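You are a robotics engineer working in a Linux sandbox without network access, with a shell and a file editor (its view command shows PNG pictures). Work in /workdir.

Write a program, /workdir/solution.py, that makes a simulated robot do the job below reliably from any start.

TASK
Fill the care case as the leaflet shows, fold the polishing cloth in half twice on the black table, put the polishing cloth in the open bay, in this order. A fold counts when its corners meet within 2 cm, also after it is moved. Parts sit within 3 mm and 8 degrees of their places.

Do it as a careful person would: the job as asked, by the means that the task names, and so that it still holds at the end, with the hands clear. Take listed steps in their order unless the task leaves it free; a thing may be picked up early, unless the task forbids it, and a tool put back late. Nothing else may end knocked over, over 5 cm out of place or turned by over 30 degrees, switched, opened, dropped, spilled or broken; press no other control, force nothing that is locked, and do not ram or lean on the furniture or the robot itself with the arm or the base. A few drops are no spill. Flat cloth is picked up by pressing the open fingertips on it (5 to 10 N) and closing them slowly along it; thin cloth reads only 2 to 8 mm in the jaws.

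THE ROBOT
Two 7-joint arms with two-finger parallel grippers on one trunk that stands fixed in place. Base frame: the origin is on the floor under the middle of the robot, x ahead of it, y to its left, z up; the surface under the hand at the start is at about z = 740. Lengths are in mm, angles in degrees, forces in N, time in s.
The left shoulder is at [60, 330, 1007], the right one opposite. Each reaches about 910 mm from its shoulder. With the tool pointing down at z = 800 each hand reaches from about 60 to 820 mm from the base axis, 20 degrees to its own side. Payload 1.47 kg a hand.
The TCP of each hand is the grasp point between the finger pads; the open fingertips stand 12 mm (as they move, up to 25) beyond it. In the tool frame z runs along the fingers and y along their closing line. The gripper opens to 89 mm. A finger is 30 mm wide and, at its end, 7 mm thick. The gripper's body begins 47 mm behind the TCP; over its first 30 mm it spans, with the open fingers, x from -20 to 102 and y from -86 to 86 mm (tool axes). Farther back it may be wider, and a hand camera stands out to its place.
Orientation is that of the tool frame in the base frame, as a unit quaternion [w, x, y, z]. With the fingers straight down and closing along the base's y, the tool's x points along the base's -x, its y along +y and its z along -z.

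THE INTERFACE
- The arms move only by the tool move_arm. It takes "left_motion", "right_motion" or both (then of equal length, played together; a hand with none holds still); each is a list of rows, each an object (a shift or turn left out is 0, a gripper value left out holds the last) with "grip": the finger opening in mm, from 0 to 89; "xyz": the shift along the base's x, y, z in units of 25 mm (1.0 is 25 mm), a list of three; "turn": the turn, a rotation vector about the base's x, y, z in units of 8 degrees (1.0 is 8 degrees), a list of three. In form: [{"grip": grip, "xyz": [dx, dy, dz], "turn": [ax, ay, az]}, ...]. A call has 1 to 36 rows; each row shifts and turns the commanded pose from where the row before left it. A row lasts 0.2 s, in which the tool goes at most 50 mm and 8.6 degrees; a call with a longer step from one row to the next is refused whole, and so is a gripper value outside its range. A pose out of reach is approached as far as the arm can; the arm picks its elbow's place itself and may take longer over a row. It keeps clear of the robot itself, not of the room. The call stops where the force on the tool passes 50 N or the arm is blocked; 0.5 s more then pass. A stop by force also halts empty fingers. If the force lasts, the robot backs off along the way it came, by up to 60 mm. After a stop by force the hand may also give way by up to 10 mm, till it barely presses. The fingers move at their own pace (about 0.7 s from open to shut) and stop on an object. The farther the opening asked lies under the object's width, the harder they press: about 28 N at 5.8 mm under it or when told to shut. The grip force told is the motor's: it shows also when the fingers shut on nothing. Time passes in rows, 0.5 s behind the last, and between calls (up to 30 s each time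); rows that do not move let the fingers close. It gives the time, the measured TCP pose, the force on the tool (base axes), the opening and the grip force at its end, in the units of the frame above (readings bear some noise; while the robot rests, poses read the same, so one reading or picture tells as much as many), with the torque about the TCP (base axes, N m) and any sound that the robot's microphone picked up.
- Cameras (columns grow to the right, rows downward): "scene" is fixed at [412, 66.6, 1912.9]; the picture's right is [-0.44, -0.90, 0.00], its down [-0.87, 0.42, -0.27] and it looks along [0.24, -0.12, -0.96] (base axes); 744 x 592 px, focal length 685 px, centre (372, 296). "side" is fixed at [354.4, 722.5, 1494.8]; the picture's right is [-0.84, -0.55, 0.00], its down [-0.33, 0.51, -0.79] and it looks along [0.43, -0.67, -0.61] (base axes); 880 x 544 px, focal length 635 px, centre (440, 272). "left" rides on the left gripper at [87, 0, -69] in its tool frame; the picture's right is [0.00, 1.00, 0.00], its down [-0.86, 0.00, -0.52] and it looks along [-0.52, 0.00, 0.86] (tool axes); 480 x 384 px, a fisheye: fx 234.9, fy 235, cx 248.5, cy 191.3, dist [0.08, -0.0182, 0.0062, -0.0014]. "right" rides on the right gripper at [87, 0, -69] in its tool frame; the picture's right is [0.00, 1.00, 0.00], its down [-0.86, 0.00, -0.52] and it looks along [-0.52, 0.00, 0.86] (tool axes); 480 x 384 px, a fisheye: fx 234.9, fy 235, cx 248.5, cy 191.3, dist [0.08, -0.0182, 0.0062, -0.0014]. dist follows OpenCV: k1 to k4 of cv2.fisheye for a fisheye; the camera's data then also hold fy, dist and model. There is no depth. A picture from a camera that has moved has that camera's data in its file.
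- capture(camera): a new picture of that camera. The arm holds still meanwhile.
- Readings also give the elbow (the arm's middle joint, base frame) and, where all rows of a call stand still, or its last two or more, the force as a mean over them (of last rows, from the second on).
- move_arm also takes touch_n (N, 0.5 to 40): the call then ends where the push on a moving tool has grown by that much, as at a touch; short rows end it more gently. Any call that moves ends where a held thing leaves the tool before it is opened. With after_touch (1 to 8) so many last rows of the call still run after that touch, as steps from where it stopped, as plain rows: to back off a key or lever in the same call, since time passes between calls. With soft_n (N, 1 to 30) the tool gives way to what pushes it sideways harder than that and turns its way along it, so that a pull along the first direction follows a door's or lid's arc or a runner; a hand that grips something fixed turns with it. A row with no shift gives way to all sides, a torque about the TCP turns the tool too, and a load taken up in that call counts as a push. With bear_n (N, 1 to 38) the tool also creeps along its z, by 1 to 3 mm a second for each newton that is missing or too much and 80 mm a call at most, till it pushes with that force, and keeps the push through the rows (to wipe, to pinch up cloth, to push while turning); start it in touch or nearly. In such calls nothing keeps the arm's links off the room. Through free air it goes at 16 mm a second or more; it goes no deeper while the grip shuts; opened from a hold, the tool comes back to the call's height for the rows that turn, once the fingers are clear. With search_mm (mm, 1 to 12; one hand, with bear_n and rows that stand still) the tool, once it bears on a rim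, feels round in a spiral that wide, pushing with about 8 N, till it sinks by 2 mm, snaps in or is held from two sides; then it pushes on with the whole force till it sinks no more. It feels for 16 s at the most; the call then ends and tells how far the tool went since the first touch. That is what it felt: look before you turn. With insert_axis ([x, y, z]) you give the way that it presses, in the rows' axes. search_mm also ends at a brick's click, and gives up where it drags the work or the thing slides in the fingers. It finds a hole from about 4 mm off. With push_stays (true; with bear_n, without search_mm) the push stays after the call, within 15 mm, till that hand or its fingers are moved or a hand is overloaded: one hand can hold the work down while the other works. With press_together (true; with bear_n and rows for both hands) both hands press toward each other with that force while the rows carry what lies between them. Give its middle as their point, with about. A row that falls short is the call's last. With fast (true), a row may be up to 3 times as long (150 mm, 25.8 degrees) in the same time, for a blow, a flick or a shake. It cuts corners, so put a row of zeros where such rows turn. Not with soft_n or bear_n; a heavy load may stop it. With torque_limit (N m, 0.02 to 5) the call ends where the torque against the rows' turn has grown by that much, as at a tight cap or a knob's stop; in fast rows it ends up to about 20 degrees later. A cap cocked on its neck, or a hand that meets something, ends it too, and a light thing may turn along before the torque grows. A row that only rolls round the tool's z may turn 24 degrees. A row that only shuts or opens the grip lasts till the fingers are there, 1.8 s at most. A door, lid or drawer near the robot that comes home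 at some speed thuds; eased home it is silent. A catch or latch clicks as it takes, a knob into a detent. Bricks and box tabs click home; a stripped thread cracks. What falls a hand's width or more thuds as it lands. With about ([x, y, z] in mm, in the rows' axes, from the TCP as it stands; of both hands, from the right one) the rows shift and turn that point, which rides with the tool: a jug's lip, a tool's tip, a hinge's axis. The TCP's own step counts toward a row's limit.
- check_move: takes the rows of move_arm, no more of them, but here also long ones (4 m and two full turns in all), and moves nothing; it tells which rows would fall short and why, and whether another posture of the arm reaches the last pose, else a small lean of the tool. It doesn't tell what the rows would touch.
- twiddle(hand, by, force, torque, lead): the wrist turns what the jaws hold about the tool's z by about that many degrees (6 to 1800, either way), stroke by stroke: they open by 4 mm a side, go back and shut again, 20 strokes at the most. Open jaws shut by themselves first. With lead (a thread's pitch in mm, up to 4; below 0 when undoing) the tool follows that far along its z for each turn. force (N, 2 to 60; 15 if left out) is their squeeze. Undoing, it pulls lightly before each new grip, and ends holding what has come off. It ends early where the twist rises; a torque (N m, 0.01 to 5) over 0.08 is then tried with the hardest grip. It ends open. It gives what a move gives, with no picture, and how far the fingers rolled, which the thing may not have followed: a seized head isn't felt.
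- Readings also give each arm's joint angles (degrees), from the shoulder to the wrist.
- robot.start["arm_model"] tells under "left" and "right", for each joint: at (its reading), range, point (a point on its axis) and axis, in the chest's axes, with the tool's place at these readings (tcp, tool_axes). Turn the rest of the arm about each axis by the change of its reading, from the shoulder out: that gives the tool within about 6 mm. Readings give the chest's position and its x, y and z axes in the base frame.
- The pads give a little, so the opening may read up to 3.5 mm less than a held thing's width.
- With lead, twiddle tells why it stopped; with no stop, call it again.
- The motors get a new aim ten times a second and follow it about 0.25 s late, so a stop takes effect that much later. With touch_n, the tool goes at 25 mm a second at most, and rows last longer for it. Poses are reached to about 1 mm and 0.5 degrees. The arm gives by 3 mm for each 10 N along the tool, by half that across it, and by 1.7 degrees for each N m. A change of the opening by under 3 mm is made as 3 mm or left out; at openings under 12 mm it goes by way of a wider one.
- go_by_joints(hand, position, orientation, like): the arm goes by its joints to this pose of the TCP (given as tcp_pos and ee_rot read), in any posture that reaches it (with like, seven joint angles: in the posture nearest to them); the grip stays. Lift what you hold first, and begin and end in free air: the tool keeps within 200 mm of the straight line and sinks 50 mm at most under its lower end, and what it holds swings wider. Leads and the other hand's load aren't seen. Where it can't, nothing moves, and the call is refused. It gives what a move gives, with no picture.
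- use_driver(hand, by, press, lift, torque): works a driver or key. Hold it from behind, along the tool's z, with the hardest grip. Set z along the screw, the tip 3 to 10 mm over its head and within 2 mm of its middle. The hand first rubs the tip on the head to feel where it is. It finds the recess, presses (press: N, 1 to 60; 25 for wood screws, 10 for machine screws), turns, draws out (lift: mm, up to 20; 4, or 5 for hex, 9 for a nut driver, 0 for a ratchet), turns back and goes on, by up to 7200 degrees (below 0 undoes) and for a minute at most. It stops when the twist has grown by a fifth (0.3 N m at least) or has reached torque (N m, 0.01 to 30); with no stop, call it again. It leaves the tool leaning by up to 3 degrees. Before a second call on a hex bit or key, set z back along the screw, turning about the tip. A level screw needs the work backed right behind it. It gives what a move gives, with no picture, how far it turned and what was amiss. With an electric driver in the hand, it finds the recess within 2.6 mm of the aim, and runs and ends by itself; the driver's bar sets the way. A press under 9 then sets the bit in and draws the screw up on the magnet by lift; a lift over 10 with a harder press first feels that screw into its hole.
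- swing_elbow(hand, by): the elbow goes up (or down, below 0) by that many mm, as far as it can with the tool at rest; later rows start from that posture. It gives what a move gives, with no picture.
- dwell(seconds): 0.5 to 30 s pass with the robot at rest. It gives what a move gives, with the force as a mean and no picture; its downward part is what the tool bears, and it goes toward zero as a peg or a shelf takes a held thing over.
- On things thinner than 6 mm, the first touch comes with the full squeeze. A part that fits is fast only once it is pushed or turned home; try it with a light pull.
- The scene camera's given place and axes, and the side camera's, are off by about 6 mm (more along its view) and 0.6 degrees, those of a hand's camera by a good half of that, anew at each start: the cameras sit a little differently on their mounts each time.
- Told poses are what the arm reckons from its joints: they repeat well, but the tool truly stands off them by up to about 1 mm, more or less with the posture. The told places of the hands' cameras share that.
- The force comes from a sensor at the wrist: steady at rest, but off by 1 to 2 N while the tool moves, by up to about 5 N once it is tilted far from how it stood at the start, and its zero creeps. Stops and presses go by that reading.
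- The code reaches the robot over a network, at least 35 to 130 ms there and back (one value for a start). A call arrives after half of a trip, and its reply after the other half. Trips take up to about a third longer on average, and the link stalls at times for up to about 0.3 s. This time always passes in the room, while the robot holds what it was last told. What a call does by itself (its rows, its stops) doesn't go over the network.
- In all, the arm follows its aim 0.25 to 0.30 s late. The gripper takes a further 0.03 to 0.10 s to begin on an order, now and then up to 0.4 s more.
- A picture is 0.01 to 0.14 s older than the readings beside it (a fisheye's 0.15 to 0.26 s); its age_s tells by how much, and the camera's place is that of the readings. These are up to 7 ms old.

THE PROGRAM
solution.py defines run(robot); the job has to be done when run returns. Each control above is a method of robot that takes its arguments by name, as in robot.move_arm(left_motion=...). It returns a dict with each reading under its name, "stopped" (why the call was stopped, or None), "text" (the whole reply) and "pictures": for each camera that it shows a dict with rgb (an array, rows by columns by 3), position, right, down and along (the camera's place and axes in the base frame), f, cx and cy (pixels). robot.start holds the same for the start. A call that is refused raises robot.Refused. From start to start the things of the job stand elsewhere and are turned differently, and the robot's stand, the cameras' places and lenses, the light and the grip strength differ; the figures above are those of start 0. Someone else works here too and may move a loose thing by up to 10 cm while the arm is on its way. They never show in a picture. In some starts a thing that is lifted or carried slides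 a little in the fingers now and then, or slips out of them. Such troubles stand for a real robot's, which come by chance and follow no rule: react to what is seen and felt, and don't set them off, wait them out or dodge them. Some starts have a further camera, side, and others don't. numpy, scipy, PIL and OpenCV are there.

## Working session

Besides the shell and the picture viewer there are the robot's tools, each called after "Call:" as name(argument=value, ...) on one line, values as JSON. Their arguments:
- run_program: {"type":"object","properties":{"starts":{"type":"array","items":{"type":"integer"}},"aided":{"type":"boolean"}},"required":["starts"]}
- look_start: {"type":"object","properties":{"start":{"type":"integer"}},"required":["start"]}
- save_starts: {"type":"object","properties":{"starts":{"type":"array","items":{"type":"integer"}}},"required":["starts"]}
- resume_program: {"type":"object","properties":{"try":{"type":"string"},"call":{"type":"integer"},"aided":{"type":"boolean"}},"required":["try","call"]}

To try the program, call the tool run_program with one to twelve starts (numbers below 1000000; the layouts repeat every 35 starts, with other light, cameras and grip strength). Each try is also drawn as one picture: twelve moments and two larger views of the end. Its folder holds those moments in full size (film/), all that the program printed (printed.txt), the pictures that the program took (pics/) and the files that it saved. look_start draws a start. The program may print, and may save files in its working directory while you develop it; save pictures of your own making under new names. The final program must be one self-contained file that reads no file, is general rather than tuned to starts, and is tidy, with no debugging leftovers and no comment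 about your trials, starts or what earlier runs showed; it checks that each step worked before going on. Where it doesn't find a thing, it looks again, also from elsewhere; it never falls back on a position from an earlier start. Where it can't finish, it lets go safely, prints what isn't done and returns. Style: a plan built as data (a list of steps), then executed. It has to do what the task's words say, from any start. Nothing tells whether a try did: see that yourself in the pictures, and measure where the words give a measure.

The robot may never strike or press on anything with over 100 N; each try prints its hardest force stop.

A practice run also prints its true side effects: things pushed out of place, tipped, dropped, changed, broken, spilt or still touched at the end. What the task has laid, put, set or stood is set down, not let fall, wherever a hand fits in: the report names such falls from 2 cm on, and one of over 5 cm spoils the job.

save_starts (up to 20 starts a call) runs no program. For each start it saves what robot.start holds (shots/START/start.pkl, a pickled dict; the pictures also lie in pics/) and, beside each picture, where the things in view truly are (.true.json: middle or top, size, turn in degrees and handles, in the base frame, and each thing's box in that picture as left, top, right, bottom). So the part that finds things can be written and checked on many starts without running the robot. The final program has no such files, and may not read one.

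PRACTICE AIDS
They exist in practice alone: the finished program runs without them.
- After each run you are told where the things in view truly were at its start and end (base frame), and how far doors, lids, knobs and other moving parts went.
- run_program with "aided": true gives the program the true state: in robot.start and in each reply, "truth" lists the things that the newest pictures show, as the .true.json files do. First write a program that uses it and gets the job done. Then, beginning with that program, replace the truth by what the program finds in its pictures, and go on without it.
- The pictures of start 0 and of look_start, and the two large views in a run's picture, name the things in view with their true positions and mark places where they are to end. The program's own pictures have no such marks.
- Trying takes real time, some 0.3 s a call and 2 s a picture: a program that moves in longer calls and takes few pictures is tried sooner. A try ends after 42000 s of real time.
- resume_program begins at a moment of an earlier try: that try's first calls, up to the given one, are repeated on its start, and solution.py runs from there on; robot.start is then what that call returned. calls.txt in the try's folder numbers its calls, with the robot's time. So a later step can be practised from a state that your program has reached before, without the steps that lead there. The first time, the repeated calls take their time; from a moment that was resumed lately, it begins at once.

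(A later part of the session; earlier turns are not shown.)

```bash
cd /workdir; ls; cat b.sh; wc -l src/*
```

```text
__pycache__
b.sh
build.sh
exp
pics
runs
shots
solution.py
src
start0
tools
view
#!/bin/bash
cd /workdir; ./build.sh src/a_base.py src/b_body.py src/c_sight.py src/c_sight2.py src/d_bench.py src/e_parts.py src/f_cloth.py src/g_plan.py "$@"
   195 src/a_base.py
   254 src/b_body.py
   396 src/c_sight.py
   331 src/c_sight2.py
   135 src/d_bench.py
   442 src/e_parts.py
   623 src/f_cloth.py
    70 src/g_plan.py
  2446 total
```

```bash
cd /workdir; cat src/f_cloth.py
```

```text
# ---------------------------------------------------------------- the cloth

CLOTH_Z = TABLE_Z + 1.0
CORNER_GAP, CORNER_FORCE, CORNER_DEPTH, CORNER_MARGIN = 44.0, 7.0, 38.0, 17.0
RIDGE_GAP, RIDGE_FORCE, RIDGE_LEAN = 44.0, 10.0, 22.0
HANG_Z = 1050.0
FINGER_END = 7.0
ONE_LAYER = 3.3
PATIENCE = 2
VIEW_DISTANCE = {1: 470.0, 2: 420.0, 4: 300.0}
OVERHANG, CLAMP_LEANS, CLAMP_SPACING = 22.0, (32.0, 29.0, 26.0, 23.0, 20.0, 17.0), 120.0
FLAP_FALL, LAY_HEIGHT, ARC_POWER, LAY_LEAN = 10.5, 14.0, 1.5, 20


@dataclass(frozen=True)
class Hold:
    """A way to pinch a corner, the hand's bearing once the cloth hangs, and the way (along x) in which it is laid."""
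    pose: Pose
    yaw: float
    way: float
    cost: float


@dataclass(frozen=True)
class Grasp:
    """Holds for both hands. Where they are in each other's way, one pinches first and then leans aside."""
    holds: dict
    spacing: float
    aside: dict


def jaw_pose(lower_tip, yaw, lean, gap):
    """The pose of a hand that leans away from the robot and has its lower fingertip at a place."""
    closing = np.array([np.cos(np.radians(lean)), 0.0, np.sin(np.radians(lean))])
    return Pose.by_tip(lower_tip + closing * gap / 2, yaw, [lean, 0.0], gap).raised(FINGER_END * closing[2])


class Cloth:
    """Spreads, folds and stows the cloth."""

    def __init__(self, bench):
        self.bench, self.body = bench, bench.body
        self.seen = None
        self.expected, self.layers = None, 1
        self.doubtful = []
        self.patience, self.least_slack, self.pull_way = 0, np.inf, 1
        self.best_cover, self.idle_rounds = 0.0, 0
        self.lengths = None
        self.open_side, self.corners_near = 1.0, False

    @cached_property
    def middle(self):
        """The middle of a free patch of table, left of the case, on which both hands can work the cloth."""
        room = self.bench.room
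        first = np.array([room.near + 180.0, max(self.bench.things["case"][:, 1].max() + 235.0, 20.0)])
        places = first + np.array(list(itertools.product(range(0, 80, 10), range(0, 320, 10))))
        patch = Grid([10.0, 0.0], np.array([190.0, 215.0]), 10.0).xy.reshape(-1, 2)
        intrusion = np.maximum(-room.off_leaflet(at(places[:, None] + patch, TABLE_Z)).min(1), 0.0)
        return places[np.argmin(6.0 * intrusion + 0.3 * np.abs(places - [440.0, 0.0]).sum(1))]

    @cached_property
    def lane(self):
        """The y of the strip of table on which the halved cloth is worked: as nearly between the arms as the case allows."""
        rim = self.bench.things["case"]
        return float(np.max(rim[rim[:, 0] < self.bench.room.near + 320.0, 1] + 90.0, initial=0.0))

    @property
    def bay(self):
        case = self.bench.room.case
        return Frame(case.to_room([0.0, BAY_Y]), case.yaw)

    # -- looking

    def expect(self, xy, layers=1):
        """The cloth has been handled; the next look at it goes to this place, if one is known."""
        self.seen, self.expected, self.layers = None, xy, layers

    @property
    def sheet(self):
        self.seen = self.seen or self.survey()
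        return self.seen

    def survey(self):
        """Look at the whole cloth with the right hand's camera."""
        body, room = self.body, self.bench.room
        for farther in (0.0, 40.0, 80.0, 120.0):
            if self.expected is None:
                outline, _ = find_cloth(self.bench.overlook(), room, cell=2.0)
                self.expected = self.middle if outline is None else box_around(outline)[0].xy
            floor = FLOOR_Z if room.case.outside(self.expected, CASE_HALF) < 0.0 else TABLE_Z
            level = floor + max(3.0, 1.6 * self.layers)
            body.park(["left"])
            view = body.look_from("right", body.viewpoint("right", at(self.expected, level), VIEW_DISTANCE[self.layers] + farther))
            outline, whole = find_cloth(view, room, level)
            if whole:
                return Sheet(view, outline)
            self.expect(None if outline is None else box_around(outline)[0].xy)
        raise Trouble("the cloth is not wholly in view")

    @property
    def corners(self):
        """The folded cloth's corners. An end that droops over the table's edge looks short, and is reckoned from the other."""
        corners = self.sheet.vertices.copy()
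        sides = corners[[0, 3]] - corners[1:3]
        seen = np.linalg.norm(sides, axis=1)
        if self.lengths is None or corners[:, 0].min() > self.bench.room.near - 5.0:
            self.lengths = seen
        corners[[0, 3]] = corners[1:3] + sides * np.maximum(self.lengths / seen, 1.0)[:, None]
        return corners

    def lies_flat(self):
        """While smoothing still helps, less slack is put up with."""
        if self.patience:
            return np.abs(self.sheet.lacks).max() < 7.0 and abs(self.sheet.shear) < 6.0
        return misfit(self.sheet.whole_tips, [CLOTH, CLOTH[::-1]]) < 9.5

    def lies_folded(self, sizes, play):
        droops = self.lengths is not None and self.sheet.tips[:, 0].min() < self.bench.room.near - 10.0
        return misfit(self.corners if droops else self.sheet.tips, sizes + [size[::-1] for size in sizes]) < play

    def lies_halved(self):
        return self.lies_folded([size / [2, 1] + [-2.0, 3.0] for size in (CLOTH, CLOTH[::-1])], 14.0)

    def lies_quartered(self):
        return self.lies_folded([CLOTH / 2 - 2.0], 18.0)

    def owed_turn(self, layers):
        """The turn that brings an end of the halved cloth, or the four corners of the folded one, toward the robot."""
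        if layers == 2:
            return self.open_side * 90.0 * (self.sheet.sides[1] > self.sheet.sides[0])
        return 0.0 if self.corners_near else 180.0

    def overhangs(self, layers):
        """Whether the cloth lies in the lane, with its near end standing evenly over the table's edge."""
        room = self.bench.room
        if self.owed_turn(layers) or not (self.lies_halved() if layers == 2 else self.lies_quartered()):
            return False
        room.near = find_near_edge(self.sheet.view, room, self.lane)
        ends = self.corners[[0, 3]]
        lacks = OVERHANG - (room.near - ends[:, 0])
        return abs(lacks.mean()) < 5.0 and np.ptp(lacks) < 8.0 and abs(ends[:, 1].mean() - self.lane) < 12.0

    def lies_in_bay(self):
        return self.sheet.cover < 0.34 and self.bay.outside(self.sheet.centre, BAY_HALF / 2) < 0.0

    def clears_walls(self):
        return self.lies_in_bay() and self.bay.outside(self.sheet.outline, BAY_HALF).max() < 4.0

    # -- handling

    def rub(self, gap, stages, force):
        """Bear on the cloth while the hands go through stages, each an opening and the poses at its end."""
        poses, grips = {h: [self.body.aim[h]] for h in stages[0][1]}, [gap]
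        for end_gap, ends in stages:
            begins, begin_gap = {h: p[-1] for h, p in poses.items()}, grips[-1]
            count = max(abs(end_gap - begin_gap) / 7.7, *(max(norm(p.pos[:2] - begins[h].pos[:2]) / 10.0,
                                                              abs(p.yaw - begins[h].yaw) / 5.0) for h, p in ends.items()))
            for share in np.linspace(0.0, 1.0, int(np.clip(np.ceil(count), 2, 28 // len(stages))) + 1)[1:]:
                grips.append(begin_gap + share * (end_gap - begin_gap))
                for hand, end in ends.items():
                    poses[hand].append(begins[hand].toward(end.at_height(begins[hand].pos[2]), share))
        self.body.press({h: [p.raised(tip_length(g)) for p, g in zip(way + way[-1:] * 2, grips + grips[-1:] * 2)]
                         for h, way in poses.items()}, grips + grips[-1:] * 2, force)

    def pinch(self, poses, gap, force):
        """Press the open fingertips on the cloth, close them along it and lift a little."""
        body = self.body
        self.bench.approach(poses, gap, self.travel_height(poses))
        self.rub(gap, [(0.0, poses)], force)
        body.move({h: Pose.by_tip(p.tip(gap), p.yaw, p.lean).raised(20.0) for h, p in poses.items()}, speed=60.0, rest=2)
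        if not all(self.holds(h) for h in poses):
            raise Trouble("the fingers closed without the cloth")

    def travel_height(self, poses):
        from_afar = any(norm(self.body.aim[h].pos[:2] - p.pos[:2]) > 100.0 for h, p in poses.items())
        return CLEAR_Z if from_afar else TABLE_Z + 60.0

    def holds(self, hand):
        return 0.7 < self.body.gap(hand) < 22.0

    def carry(self, ways, speed, **options):
        """Take the fingertips along ways, each a list of places with the hand's bearing there."""
        return self.body.move({h: [self.body.reaching(h, tip, yaw) for tip, yaw in way] for h, way in ways.items()},
                              speed=speed, **options)

    def carry_both(self, stations, y, yaws, speed, leans=None, **options):
        """Take both hands side by side through stations, each an x, a height and a spacing."""
        stations = stations[:1] + [station for a, b in itertools.pairwise(stations) for station in np.linspace(a, b, 4)[1:]]
        return self.body.move({h: [self.body.reaching(h, [x, y + SIDE[h] * spacing / 2, z], yaws[h],
                                                      lean=leans[h] if leans else np.zeros(2))
                                   for x, z, spacing in stations] for h in HANDS}, speed=speed, **options)

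    def let_go(self):
        """Lay down what is held of the cloth on the free patch, and lift the hands off it."""
        body = self.body
        self.expect(None)
        tips = {h: body.aim[h].tip() for h in HANDS if self.holds(h)}
        try:
            if any(tip[2] > TABLE_Z + 45.0 or tip[0] < self.bench.room.near + 10.0 for tip in tips.values()):
                here, there = np.mean(list(tips.values()), 0)[:2], self.middle + [60.0, 0.0]
                way = [(here, 950.0), (there - [130.0, 0.0], 950.0), (there, TABLE_Z + 20.0)]
                self.carry({h: [(at(tip[:2] + xy - here, z), body.aim[h].yaw) for xy, z in way] for h, tip in tips.items()}, 160.0)
        finally:
            if tips:
                body.set_grip(list(tips), [45.0])
        body.rise(HANDS, CLEAR_Z)

    # -- spreading it

    def open_out(self):
        """One round toward a flat cloth: smooth it if little is amiss, else hang it by two places and lay it anew."""
        cover, self.lengths = self.sheet.cover, None
        if self.patience and cover > 0.7:
            self.smooth()
            return
        self.patience = 0
        self.best_cover, self.idle_rounds = (cover, 0) if cover > self.best_cover + 0.02 else (self.best_cover, self.idle_rounds + 1)
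        stuck = self.idle_rounds >= 3 and cover < 0.7
        grasp = None if stuck or self.bench.room.case.outside(self.sheet.centre, CASE_HALF) < 0.0 else self.choose_grasp()
        if grasp is None:
            self.best_cover = 0.0
            self.fetch()
            return
        poses = {h: hold.pose for h, hold in grasp.holds.items()}
        self.doubtful += [(pose.tip()[:2], 0.5) for pose in poses.values()]
        for hand, aside in grasp.aside.items():
            self.body.park([OTHER[hand]])
            self.pinch({hand: poses.pop(hand)}, CORNER_GAP, CORNER_FORCE)
            self.body.move({hand: aside})
        self.pinch(poses, CORNER_GAP, CORNER_FORCE)
        self.lay(grasp.holds, self.hang(grasp))

    def fetch(self):
        """Pinch the cloth with one hand, wherever it lies, and lay it on the free patch."""
        room, sheet = self.bench.room, self.sheet
        in_case = room.case.outside(sheet.centre, CASE_HALF) < 0.0
        spots = at(np.linspace(sheet.centre, self.bay.xy, 4), FLOOR_Z + 1.0) if in_case else at(
            sheet.ring[::40] + [45.0 * unit(sheet.centre - xy) for xy in sheet.ring[::40]], CLOTH_Z)
        hand = "right" if in_case or sheet.centre[1] < 150.0 else "left"
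        yaws = [(0, self.bay.yaw + turn) for turn in range(0, 360, 90)]
        pose = next((p for spot in spots if room.inside(spot) > 35.0
                     for p in self.bench.stances(hand, spot, yaws, CORNER_GAP)), None)
        if pose is None:
            raise Trouble("the cloth is out of reach")
        self.body.park([OTHER[hand]])
        self.pinch({hand: pose}, CORNER_GAP, CORNER_FORCE)
        way = heading(-SIDE[hand] * 90.0)
        stations = [(pose.tip(), 1080.0), (self.middle - 110.0 * way - [30.0, 0.0], 1080.0),
                    (self.middle + 70.0 * way - [30.0, 0.0], TABLE_Z + 25.0)]
        self.carry({hand: [(at(xy, z), pose.yaw) for xy, z in stations]}, 200.0)
        self.set_down([hand], way)

    def corner_holds(self, hand, corner, way):
        """The ways to pinch a corner of a cloth that is to be laid this way, the best first.

        A ridge along the hem between the hands lets the cloth hang widest and is easily spread again.
        """
        hem, side = (heading(bearing(-corner.out) + SIDE[hand] * way * turn) for turn in (45.0, -45.0))
        turn = wrap(-SIDE[hand] * 90.0 - bearing(hem))
        out = self.body.outward(hand, self.middle + [0.0, SIDE[hand] * 130.0])
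        for cost, closing, inset in ((0.0, side, CORNER_DEPTH * side + CORNER_MARGIN * hem),
                                     (0.5, hem, CORNER_DEPTH * hem + CORNER_MARGIN * side), (0.6, corner.out, -46.0 * corner.out)):
            yaws = sorted((wrap(bearing(closing) + turn + quarter) for quarter in (90.0, -90.0)), key=lambda yaw: -SIDE[hand] * yaw)
            for yaw in yaws:
                pose = next(self.bench.stances(hand, at(corner.xy + inset, CLOTH_Z), [(0, yaw - turn)], CORNER_GAP, 21), None)
                if pose and abs(pose.yaw + turn - out) < ROLL_RANGE:
                    yield Hold(pose, pose.yaw + turn, way, cost)

    def worth(self, corner):
        """A corner that was just held may be bunched, and one that felt thick is none of the cloth's own."""
        return (corner.score + 0.1) * min((trust for xy, trust in self.doubtful if norm(corner.xy - xy) < 65.0), default=1.0)

    def kinship(self, first, second, way):
        """How likely two corners share a hem that runs clockwise (way 1) or counterclockwise from the first."""
        distance, girth = norm(first.xy - second.xy), len(self.sheet.ring)
        around = way * (first.along - second.along) % girth
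        if distance < 100.0 or around > 0.55 * girth:
            return 0.0
        if distance > CLOTH.max() + 12.0 or around > CLOTH.max() + 30.0:
            return 0.15
        if np.take(self.sheet.bends, first.along - way * np.arange(around), mode="wrap").min() < -28.0:
            return 0.35
        if around < distance + 15.0:
            return np.interp(distance, CLOTH.min() - [35.0, 15.0], [0.5, 1.5])
        return 1.0

    def pairs(self):
        """Places for the left and the right hand, each pair with the way to lay the cloth and with its promise."""
        corners = sorted(self.sheet.corners(), key=self.worth, reverse=True)[:6]
        for (first, second), way in itertools.product(itertools.permutations(corners, 2), (1, -1)):
< truncated lines 293-392 >
....body, self.sheet
        self.patience, self.least_slack = self.patience - 1, min(self.least_slack, sheet.slack)
        for ends, shifts in self.pulls():
            goals = [at(tip + 20.0 * unit(sheet.centre - tip) + shift, CLOTH_Z + 25.0) for tip, shift in zip(sheet.tips[ends], shifts)]
            for yaw in (60.0, 100.0, 10.0):
                pulled = {h: body.reaching(h, goal, SIDE[h] * yaw).raised(-25.0) for h, goal in zip(HANDS, goals)}
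                if (self.bench.room.inside(sheet.tips[ends] + shifts).min() > 6.0
                        and min(self.bench.clearance(pose, 0.0) for pose in pulled.values()) > 3.0):
                    self.bench.approach({h: pulled[h].shifted(-at(shift, 0.0)) for h, shift in zip(HANDS, shifts)}, 0.0)
                    self.rub(0.0, [(0.0, pulled)], 3.0)
                    body.rise(HANDS, TABLE_Z + 60.0)
                    self.expect(sheet.tips.mean(0))
                    if self.sheet.slack < self.least_slack - 3.0:
                        self.patience = PATIENCE
                    return

    # -- folding it

    def halve(self):
        """Pinch the cloth's cross line at both ends, lift it so that the halves hang together, and lay it down.

        Shear sets the upper half off a little along the fold. The cloth will be turned so that the lower half, which
        goes round the outside of the second fold, is the longer one at the end that is carried over.
        """
        body = self.body
        tips = self.sheet.whole_tips
        depth = (sides_of(tips) + self.sheet.lacks)[0]
        middles = tips[:2].mean(0) - tips[2:].mean(0)
        square = across(self.sheet.vertices[1:3].mean(0) - self.sheet.vertices[[0, 3]].mean(0))
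        line, spacing = 0.3 * unit(middles) + 0.7 * unit(square), norm(middles) - 32.0
        options = [self.bench.stances(h, at(tips.mean(0) + SIDE[h] * unit(line) * spacing / 2, CLOTH_Z),
                                      [(0, bearing(line)), (0, bearing(-line))], RIDGE_GAP) for h in HANDS]
        pairs = sorted(itertools.product(*(itertools.islice(o, 20) for o in options)),
                       key=lambda pair: sum(norm(p.lean) ** 2 for p in pair))
        poses = next((dict(zip(HANDS, p)) for p in pairs if body.apart(dict(zip(HANDS, p)), RIDGE_GAP)), None)
        if poses is None:
            raise Trouble("the hands do not fit at the cloth's cross line")
        self.patience, self.least_slack, self.best_cover = PATIENCE, np.inf, 0.0
        self.open_side = 1.0 if 0.6 * self.sheet.shear > 0.15 * (depth - CLOTH.mean()) else -1.0
        self.pinch(poses, RIDGE_GAP, RIDGE_FORCE)
        x, y = self.middle
        leg, end = depth / 2 - 15.0, x - 70.0
        yaws = {h: poses[h].yaw + 90.0 - bearing(line) for h in HANDS}
        leans = {h: poses[h].lean + [RIDGE_LEAN, 0.0] for h in HANDS}

        def follow(stations, **options):
            self.carry_both([(end + s, TABLE_Z + z, spacing) for s, z in stations], y, yaws, 120.0, leans, **options)

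        body.move({h: body.lifted(h, body.aim[h], leg + 5.0) for h in HANDS}, speed=120.0)
        follow([(215.0, leg + 25.0)], rest=2)
        follow([(200.0, leg + 2.0), (155.0, leg - 12.0), (110.0, leg - 42.0), (60.0, leg - 85.0), (15.0, 14.0), (0.0, 12.0)])
        body.set_grip(HANDS, [26.0])
        follow([(-18.0, 20.0), (-48.0, 22.0), (-55.0, 80.0)])
        self.expect(np.array([end + 45.0, y]), 2)
        self.doubtful = []

    def slide(self, here, there, offsets, level):
        """Slide the folded cloth from one frame to another under the open fingertips, both equally low all the way."""
        body = self.body
        for lean, hand, offset in itertools.product(sorted(range(-18, 19, 6), key=abs), ("right", "left"), offsets):
            turns = 360.0 * round((body.outward(hand, here.xy) - offset - (here.yaw + there.yaw) / 2) / 360.0)
            start, end = (Pose.by_tip(at(frame.xy, level), frame.yaw + offset + turns, lean * heading(frame.yaw + offset), OPEN)
                          for frame in (here, there))
            if all(body.reaches(hand, pose) and body.spans(hand, pose.raised(25.0)) and self.bench.clearance(pose, OPEN) > 3.0
                   for pose in (start, start.toward(end, 0.5), end)):
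                body.park([OTHER[hand]])
                self.bench.approach({hand: start}, OPEN)
                self.rub(OPEN, [(OPEN, {hand: end})], 4.0)
                body.rise([hand], level + 60.0)
                return
        raise Trouble("the folded cloth is out of reach")

    def slide_to_edge(self, layers):
        """First turn the folded cloth, wholly on the table; then push its end out over the table's edge."""
        near, corners, turn = self.bench.room.near, self.corners, self.owed_turn(layers)
        here = Frame(corners.mean(0), bearing(corners[0] - corners[3]) - 90.0)
        if turn:
            reach = norm(corners[0] - corners[2]) / 2
            y = max(self.lane, self.bench.things["case"][:, 1].max() + reach + 8.0)
            there = Frame(np.array([near + reach + 5.0, y]), turn + 5.0 * np.sign(turn))
        else:
            there = Frame(np.array([near - OVERHANG + norm(corners[[0, 3]].mean(0) - here.xy), self.lane]), 0.0)
        lengthwise = (0.0, 180.0) if turn else (90.0, -90.0)
        self.slide(here, there, lengthwise if layers == 2 else (-45.0, 45.0, -135.0, 135.0), CLOTH_Z + layers)
        self.expect(there.xy, layers)
        self.lengths, self.corners_near = None if turn else self.lengths, layers == 4

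    def clamp_paths(self, grips, lean):
        """The poses and openings with which hands, each at a y and with a bearing, get at the overhanging end.

        The lower finger goes down before the end and comes up under it; then the upper one closes on it.
        """
        near = self.bench.room.near
        depth = min(32.0, OPEN * np.sin(np.radians(lean)) - 7.0)
        back = max(OVERHANG - depth * np.tan(np.radians(lean)), 5.0)
        stages = [*((-OVERHANG - 10.0, z, OPEN) for z in (6.0, -depth / 2, -depth)), (-back - 8.0, -depth, OPEN),
                  *np.linspace([-back, -depth, OPEN], [-5.0, 0.0, 57.0], 5),
                  *((-2.0, 0.0, gap) for gap in np.linspace(50.0, 15.0, 6)), (-3.0, 2.0, 7.0), (-4.0, 4.0, 0.0), (-4.0, 4.0, 0.0)]
        return ({h: [Pose.by_tip([near + 30.0, y, CLEAR_Z], yaw, [12.0, 0.0])]
                 + [jaw_pose(np.array([near + x, y, TABLE_Z + z]), yaw, lean, gap) for x, z, gap in stages]
                 for h, (y, yaw) in grips.items()}, [gap for _, _, gap in stages])

    def clamp_lean(self, grips):
        """How far the hands can lean at the table's edge, close as it is to the trunk; zero if not far enough."""
        return next((lean for lean in CLAMP_LEANS if self.body.could(
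            {h: [path[k] for k in (0, 1, 3, 5, -1)] for h, path in self.clamp_paths(grips, lean)[0].items()})), 0.0)

    def clamp(self, choices, enough):
        """Clamp the overhanging end by its faces with the first choice of grips that can lean enough; return it and its lean."""
        body = self.body
        body.rise(HANDS, CLEAR_Z)
        lean, choice = max(((self.clamp_lean(grips), k) for k, grips in enumerate(choices)), key=lambda pair: min(pair[0], enough))
        if not lean:
            raise Trouble("the table's edge is too close to the trunk")
        paths, gaps = self.clamp_paths(choices[choice], lean)
        body.move({h: path[0] for h, path in paths.items()}, grip=OPEN)
        body.move({h: path[1] for h, path in paths.items()}, speed=160.0)
        body.work({h: path[1:10] for h, path in paths.items()}, gaps[:9])
        body.work({h: path[10:] for h, path in paths.items()}, gaps[9:])
        if not all(self.holds(h) for h in paths):
            body.work({h: path[:0:-1] for h, path in paths.items()}, gaps[::-1])
            raise Trouble("the fingers closed without the cloth")
        self.lengths = None
        return choice, lean

    def unclamp(self, hands, way):
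        """Open a little and draw the fingers out from under the cloth's end, which falls flat that way."""
        body = self.body
        body.set_grip(hands, [26.0])
        body.move({h: [body.aim[h].shifted(at(along * way, up)) for along, up in ((20.0, 10.0), (24.0, 48.0))] for h in hands}, speed=80.0)
        body.rise(hands, CLEAR_Z)

    def quarter(self):
        """Clamp the halved cloth's near end, with both hands where they fit, and carry it over onto the far end."""
        body, corners = self.body, self.corners
        y, width = corners[[0, 3], 1].mean(), corners[0, 1] - corners[3, 1]
        length, flaps = (corners[1:3, 0] - corners[[0, 3], 0]).mean(), self.bench.room.near - corners[[0, 3], 0]
        choices = [{h: (y + SIDE[h] * CLAMP_SPACING / 2, SIDE[h] * 90.0) for h in HANDS}, {"right": (y + 45.0 * self.open_side, 90.0)}]
        self.corners_near = False
        choice, lean = self.clamp(choices, CLAMP_LEANS[-1])
        grips = choices[choice]

        def poses(stations, lowest=0.0):
            """Each station is an x, a height, a lean, a shift along y, and by how much the left corner leads.

            The right hand stays above a lowest height where its camera has to pass over the parts.
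            """
            return {h: [Pose.by_tip([x + lead * (place - y) / width, place + aside, TABLE_Z + max(z, lowest * (h == "right"))],
                                    yaw - np.degrees(lead / width), [lean, 0.0]) for x, z, lean, aside, lead in stations]
                    for h, (place, yaw) in grips.items()}

        height = length / 2 - OVERHANG + 8.0
        start = self.bench.room.near - 4.0 - np.clip(corners[1:3, 0].mean() - 600.0 + 0.5 * y, 6.0, height - 44.0)
        backs = [poses([(start, 8.0, lean, 0.0, 0.0)]) for lean in (min(lean, 20.0), 14.0, 8.0)]
        body.move(next(filter(body.could, backs), backs[-1]), speed=60.0, rest=2)
        if not all(self.holds(h) for h in grips):
            raise Trouble("the fingers closed without the cloth")
        top = start + height - 10.0
        body.move(poses([(start + 22.0, 32.0, 14.0, 0.0, 0.0), (top, height, 3.0, 0.0, 0.0)]), speed=100.0, rest=2)
        far = self.far_end(top + 40.0)
        left, right = far[:, 0] - flaps - FLAP_FALL
        goal, aside, lead = (left + right) / 2, far[:, 1].mean() - y, left - right
        lean = next((-lean for lean in range(LAY_LEAN, -20, -2)
                     if all(body.spans(h, way[0]) for h, way in poses([(goal + 24.0, 62.0, -lean, aside, lead)]).items())), 20.0)
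        angles = np.linspace(0.0, np.pi / 2, 9)[1:]
        arc = [(top + on * (goal - top), LAY_HEIGHT + up * (height - LAY_HEIGHT), 3.0 + on * (lean - 3.0), min(3.0 * on, 1.0) * aside, on * lead)
               for on, up in np.abs([np.sin(angles), np.cos(angles)]).T ** (2.0 / ARC_POWER)]
        onward = arc[-3:] + [(goal + 24.0, LAY_HEIGHT + 10.0, lean, aside, lead)]
        lowest = next((z for z in LAY_HEIGHT + np.arange(0.0, 30.0, 4.0) if self.bench.is_clear(poses(onward, z)["right"], 26.0)), 44.0)
        body.move(poses(arc, lowest), speed=80.0)
        self.unclamp(list(grips), heading(0.0))
        self.expect(far.mean(0) - [75.0, 0.0], 4)

    def far_end(self, beyond):
        """The left and right corner of the end that lies on the table, as seen by the right hand that holds the other end."""
        view = self.body.look("right")
        outline, _ = find_cloth(view, self.bench.room, TABLE_Z + 3.0)
        if outline is None or (outline[:, 0] > beyond).sum() < 200:
            raise Trouble("the cloth's far end is not in view")
        return Sheet(view, outline[outline[:, 0] > beyond]).vertices[1:3]

    # -- stowing it

    def landings(self, aside):
        """The best way to draw the cloth over a wall into the bay with the camera to either side, the better one first.

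        Each is the hand's bearing at the table's edge, the way in which it draws, and its poses on that way.
        """
        body, options = self.body, []
        slope = [(-200.0, RIM_Z + 160.0), (-190.0, RIM_Z + 100.0), (-150.0, RIM_Z + 35.0), (-105.0, RIM_Z - 5.0),
                 (-60.0, FLOOR_Z + 14.0), (0.0, FLOOR_Z + 13.0)]
        for turn, side, lean in itertools.product((0.0, 90.0, 180.0), (90.0, -90.0), range(-15, 26, 5)):
            way = heading(self.bay.yaw + turn)
            tip = at(self.bay.xy + 44.0 * way + aside * across(-way), FLOOR_Z + 13.0)
            out = body.outward("right", tip)
            yaw = out + wrap(bearing(-way) + side - out)
            last = body.reaching("right", tip + [0.0, 0.0, 30.0], yaw, lean=-lean * way).raised(-30.0)
            path = [body.lifted("right", last.shifted(at(along * way, 0.0)), z - tip[2]) for along, z in slope]
            if (abs(yaw - out) < ROLL_RANGE and last.lean @ heading(out) < 26.0 and all(body.spans("right", pose) for pose in path)
                    and min(self.bench.clearance(pose, 5.0) for pose in path) > 3.0
                    and min(self.bench.clearance(pose, 26.0) for pose in (last, last.shifted(at(20.0 * way, 10.0)))) > 3.0):
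                options.append((abs(last.lean @ way + 22.0) + abs(last.lean @ across(way)) + abs(yaw - side) / 40.0, side, way, path))
        if not options:
            raise Trouble("the hand does not fit into the bay")
        options.sort(key=lambda option: option[0])
        return [next(option[1:] for option in options if option[1] == side) for side in dict.fromkeys(option[1] for option in options)]

    def stow(self):
        """Clamp the folded cloth by its loose corners, draw it over the case's wall into the bay and leave it there."""
        body, corners = self.body, self.corners
        y = corners[3, 1] + 35.0 if self.open_side > 0.0 else corners[0, 1] - 35.0
        self.bench.check_case()
        landings = self.landings(y - corners[[0, 3], 1].mean())
        side, way, path = landings[self.clamp([{"right": (y, side)} for side, _, _ in landings], CLAMP_LEANS[1])[0]]
        body.move({"right": Pose.by_tip(body.aim["right"].tip() + [90.0, 0.0, 135.0], side, [12.0, 0.0])}, speed=120.0, rest=2)
        if not self.holds("right"):
            raise Trouble("the fingers closed without the cloth")
        lifted = body.aim["right"].raised(RIM_Z + 220.0 - body.aim["right"].tip()[2])
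        above = body.reaching("right", at(self.bay.xy, RIM_Z + 220.0), path[0].yaw)
        body.move({"right": [lifted, above, path[0]]}, speed=160.0)
        body.move({"right": path[1:]}, speed=80.0)
        if not self.holds("right"):
            raise Trouble("the cloth left the fingers")
        self.unclamp(["right"], way)
        self.expect(self.bay.xy, 4)

    def centre_in_bay(self):
        """Slide the cloth to the bay's middle, square to its walls."""
        here = self.sheet.frame
        there = Frame(self.bay.xy, here.yaw + wrap(self.bay.yaw - here.yaw, 90.0))
        self.slide(here, there, (-45.0, 45.0, -135.0, 135.0), FLOOR_Z + 8.0)
        self.expect(there.xy, 4)
```

```bash
cd /workdir; sed -n 290,395p src/f_cloth.py; cat src/g_plan.py
```

```text
        """Places for the left and the right hand, each pair with the way to lay the cloth and with its promise."""
        corners = sorted(self.sheet.corners(), key=self.worth, reverse=True)[:6]
        for (first, second), way in itertools.product(itertools.permutations(corners, 2), (1, -1)):
            yield self.worth(first) * self.worth(second) * self.kinship(first, second, way), first, second, way
        for corner, way in itertools.product(corners, (1, -1)):
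            for point in self.sheet.hem_points(corner, way) if corner.score > 0.3 else ():
                value = 0.8 * self.worth(corner) * self.worth(point)
                yield value, point, corner, way
                yield value, corner, point, -way

    def hanging_poses(self, holds, spacing):
        x, y = self.middle
        return {h: self.body.reaching(h, [x - 90.0 * hold.way, y + SIDE[h] * spacing / 2, HANG_Z + 10.0], hold.yaw)
                for h, hold in holds.items()}

    def arranged(self, holds, slack):
        """The least awkward grasp with these holds in which the hands keep clear of each other, and its cost."""
        body = self.body
        poses = {h: hold.pose for h, hold in holds.items()}
        spacing = float(np.clip(norm(poses["left"].tip() - poses["right"].tip()) + 0.4 * slack, 125.0, 240.0))
        ends = self.hanging_poses(holds, spacing)
        asides = [(0.0, {})] + sorted(
            ((0.1 + shift / 250.0, {h: Pose.by_tip(poses[h].tip() + [0.0, SIDE[h] * shift, 35.0], poses[h].yaw, [0.0, -SIDE[h] * 34.0])})
             for h in HANDS for shift in (0.0, 30.0, 60.0)), key=lambda aside: aside[0])
        for cost, aside in asides:
            starts = {**poses, **aside}
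            if (all(body.spans(h, pose) and self.bench.clearance(pose, 5.0) > 5.0 for h, pose in aside.items())
                    and all(body.apart({h: starts[h].toward(ends[h], share) for h in HANDS}, CORNER_GAP * (share == 0.0))
                            for share in np.linspace(0.0, 1.0, 5))):
                return cost, Grasp(holds, spacing, aside)
        return 1.0, None

    def choose_grasp(self):
        """The most promising grasp. When nothing was gained twice, a flap lies along a side: then take a side's ends."""
        best, chosen = 0.0, None
        for value, first, second, way in sorted(self.pairs(), key=lambda pair: -pair[0]):
            leftward = unit(first.xy - second.xy)[1]
            if self.idle_rounds % 3 == 2 and leftward > 0.7:
                value *= 0.3
            if value <= best or leftward < -0.6:
                continue
            slack = way * (first.along - second.along) % len(self.sheet.ring) - norm(first.xy - second.xy)
            for pair in itertools.product(self.corner_holds("left", first, way), self.corner_holds("right", second, way)):
                promise = value * np.prod([0.95 - 0.5 * hold.cost + 0.05 * way for hold in pair])
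                cost, grasp = self.arranged(dict(zip(HANDS, pair)), slack) if promise > best else (1.0, None)
                if promise * (1.0 - cost) > best:
                    best, chosen = promise * (1.0 - cost), grasp
        return chosen

    def hang(self, grasp):
        """Hang the cloth taut between the hands and return their spacing."""
        body = self.body
        poses = self.hanging_poses(grasp.holds, grasp.spacing)
        body.move({h: [body.lifted(h, body.aim[h], 70.0), poses[h]] for h in HANDS})
        body.move(self.hanging_poses(grasp.holds, CLOTH.max()), speed=25.0, touch_n=2.0)
        if not all(self.holds(h) for h in HANDS):
            raise Trouble("a corner left the fingers")
        return norm(body.aim["left"].tip() - body.aim["right"].tip()) - 4.0

    def lay(self, holds, spacing):
        """Lay the hanging cloth by drawing it along the table; a last step back lays the held hem outward."""
        x, y = self.middle
        way = holds["left"].way
        yaws = {h: holds[h].yaw for h in HANDS}
        begin, end = x - 90.0 * way, x + 85.0 if way > 0 else self.bench.room.near + 90.0
        start = next((s for s in begin - way * np.arange(135.0 if way > 0 else 95.0, 0.0, -5.0) if all(self.body.spans(
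            h, self.body.reaching(h, [s, y + SIDE[h] * spacing / 2, HANG_Z], yaws[h])) for h in HANDS)), begin)
        slope = [(begin, HANG_Z + 10.0), (start, HANG_Z), (start + way * 25.0, 995.0), (end - way * 70.0, 822.0), (end, TABLE_Z + 44.0)]
        self.carry_both([(s, z, spacing) for s, z in slope], y, yaws, 200.0)
        self.carry_both([(end - way * 38.0, TABLE_Z + 9.0, spacing)], y, yaws, 80.0)
        self.set_down(HANDS, np.array([way, 0.0]))
        self.patience, self.least_slack, self.pull_way = PATIENCE, np.inf, way

    def set_down(self, hands, way):
        """Spread the pinched ridges under light pressure, then draw the cloth on a little, which takes the slack out."""
        body = self.body
        self.doubtful = [(body.aim[h].tip()[:2] + 50.0 * way, 0.6 if body.gap(h) < ONE_LAYER else 0.2) for h in hands]
        body.move({h: body.lifted(h, body.aim[h], TABLE_Z + 6.0 - body.aim[h].tip()[2]) for h in hands}, speed=80.0)
        closings = {h: heading(body.aim[h].yaw + 90.0) for h in hands}
        spread = {h: body.aim[h].shifted(at(c * (c @ way) * CORNER_GAP / 2, 0.0)) for h, c in closings.items()}
        drawn = {h: p.shifted(at(34.0 * way + [0.0, SIDE[h] * 5.0], 0.0)) for h, p in spread.items()}
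        stages = [poses for poses in (spread, drawn) if all(body.spans(h, p, -4.0) for h, p in poses.items())]
        self.rub(0.0, [(CORNER_GAP, poses) for poses in stages or [{h: body.aim[h] for h in hands}]], 4.0)
        body.rise(hands, TABLE_Z + 80.0)
        self.expect(self.middle)

    def pulls(self):
        """Corners for the left and the right hand, with how to draw each: along the short diagonal, or a hem outward."""
        tips, lacks, shear = self.sheet.whole_tips, self.sheet.lacks, self.sheet.shear
        if lacks.max() < 9.0 and abs(shear) > 5.0:
            ends = [1, 3] if shear > 0.0 else [0, 2]
            yield ends, [(abs(shear) / 4 + 2.5) * unit(tips[k] - self.sheet.centre) for k in ends]
        for way in (self.pull_way, -self.pull_way):
            ends, backs, hem = ([1, 2], [0, 3], 1) if way > 0 else ([0, 3], [1, 2], 3)
            self.pull_way = -way
            for most in (50.0, 30.0, 15.0):
                yield ends, [np.clip(lacks[side] + 10.0, 10.0, most) * unit(tips[end] - tips[back])
                             + np.clip(lacks[hem] / 2 + 5.0, 5.0, 20.0) * unit(tips[end] - tips[other])
                             for side, end, back, other in zip((0, 2), ends, backs, ends[::-1])]

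    def smooth(self):
        """Press on two corners and draw them outward, which takes the slack out."""
        body, sheet = self.body, self.sheet
        self.patience, self.least_slack = self.patience - 1, min(self.least_slack, sheet.slack)
        for ends, shifts in self.pulls():
            goals = [at(tip + 20.0 * unit(sheet.centre - tip) + shift, CLOTH_Z + 25.0) for tip, shift in zip(sheet.tips[ends], shifts)]


# ---------------------------------------------------------------- the plan

@dataclass(frozen=True)
class Step:
    """Work that is done until its check holds, so many times at most.

    A chained step starts from what the step before it achieved; if that is lost, the plan goes back to it.
    """
    name: str
    work: Callable
    check: Callable
    tries: int
    let_go: Callable
    chained: bool = False


def make_plan(bench):
    kit, cloth = Kit(bench), Cloth(bench)
    kit_step, cloth_step = partial(Step, let_go=kit.let_go), partial(Step, let_go=cloth.let_go, chained=True)
    return [
        kit_step("find the case", bench.find_case, lambda: bench.room is not None, 3),
        kit_step("find the parts", kit.take_stock, lambda: bool(kit.places), 2),
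        *(kit_step(f"seat the {part.name}", partial(kit.advance, part), partial(kit.is_seated, part), 12) for part in PARTS),
        cloth_step("spread the cloth", cloth.open_out, cloth.lies_flat, 45, chained=False),
        cloth_step("fold the cloth", cloth.halve, cloth.lies_halved, 6),
        cloth_step("slide the halved cloth to the edge", partial(cloth.slide_to_edge, 2), partial(cloth.overhangs, 2), 14),
        cloth_step("fold the cloth again", cloth.quarter, cloth.lies_quartered, 5),
        cloth_step("slide the folded cloth to the edge", partial(cloth.slide_to_edge, 4), partial(cloth.overhangs, 4), 14),
        cloth_step("put the cloth in the bay", cloth.stow, cloth.lies_in_bay, 5),
        cloth_step("draw the cloth off the bay's walls", cloth.centre_in_bay, cloth.clears_walls, 2)]


def attempt(action, name, *remedies):
    """The action's result. After a trouble it is false, and the remedies are tried till one of them gets through."""
    try:
        return action()
    except Exception as trouble:
        print(f"{name}: {trouble}")
    if remedies:
        attempt(remedies[0], "letting go", *remedies[1:])
    return False


def execute(plan):
    """Carry out the steps in their order. Returns those that are not done."""
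    def do(action, step):
        return attempt(action, step.name, step.let_go, step.let_go)

    tries_left, i = [step.tries for step in plan], 0
    while i < len(plan):
        step = plan[i]
        if do(step.check, step):
            i += 1
        elif not tries_left[i]:
            break
        elif step.chained and not do(plan[i - 1].check, plan[i - 1]):
            i -= 1
        else:
            tries_left[i] -= 1
            do(step.work, step)
    return plan[i:]


def run(robot):
    bench = Bench(robot)
    left_over = execute(make_plan(bench))
    attempt(bench.body.park, "take the hands away", bench.body.park)
    print("Not done: " + "; ".join(step.name for step in left_over) if left_over else "All done.")
```

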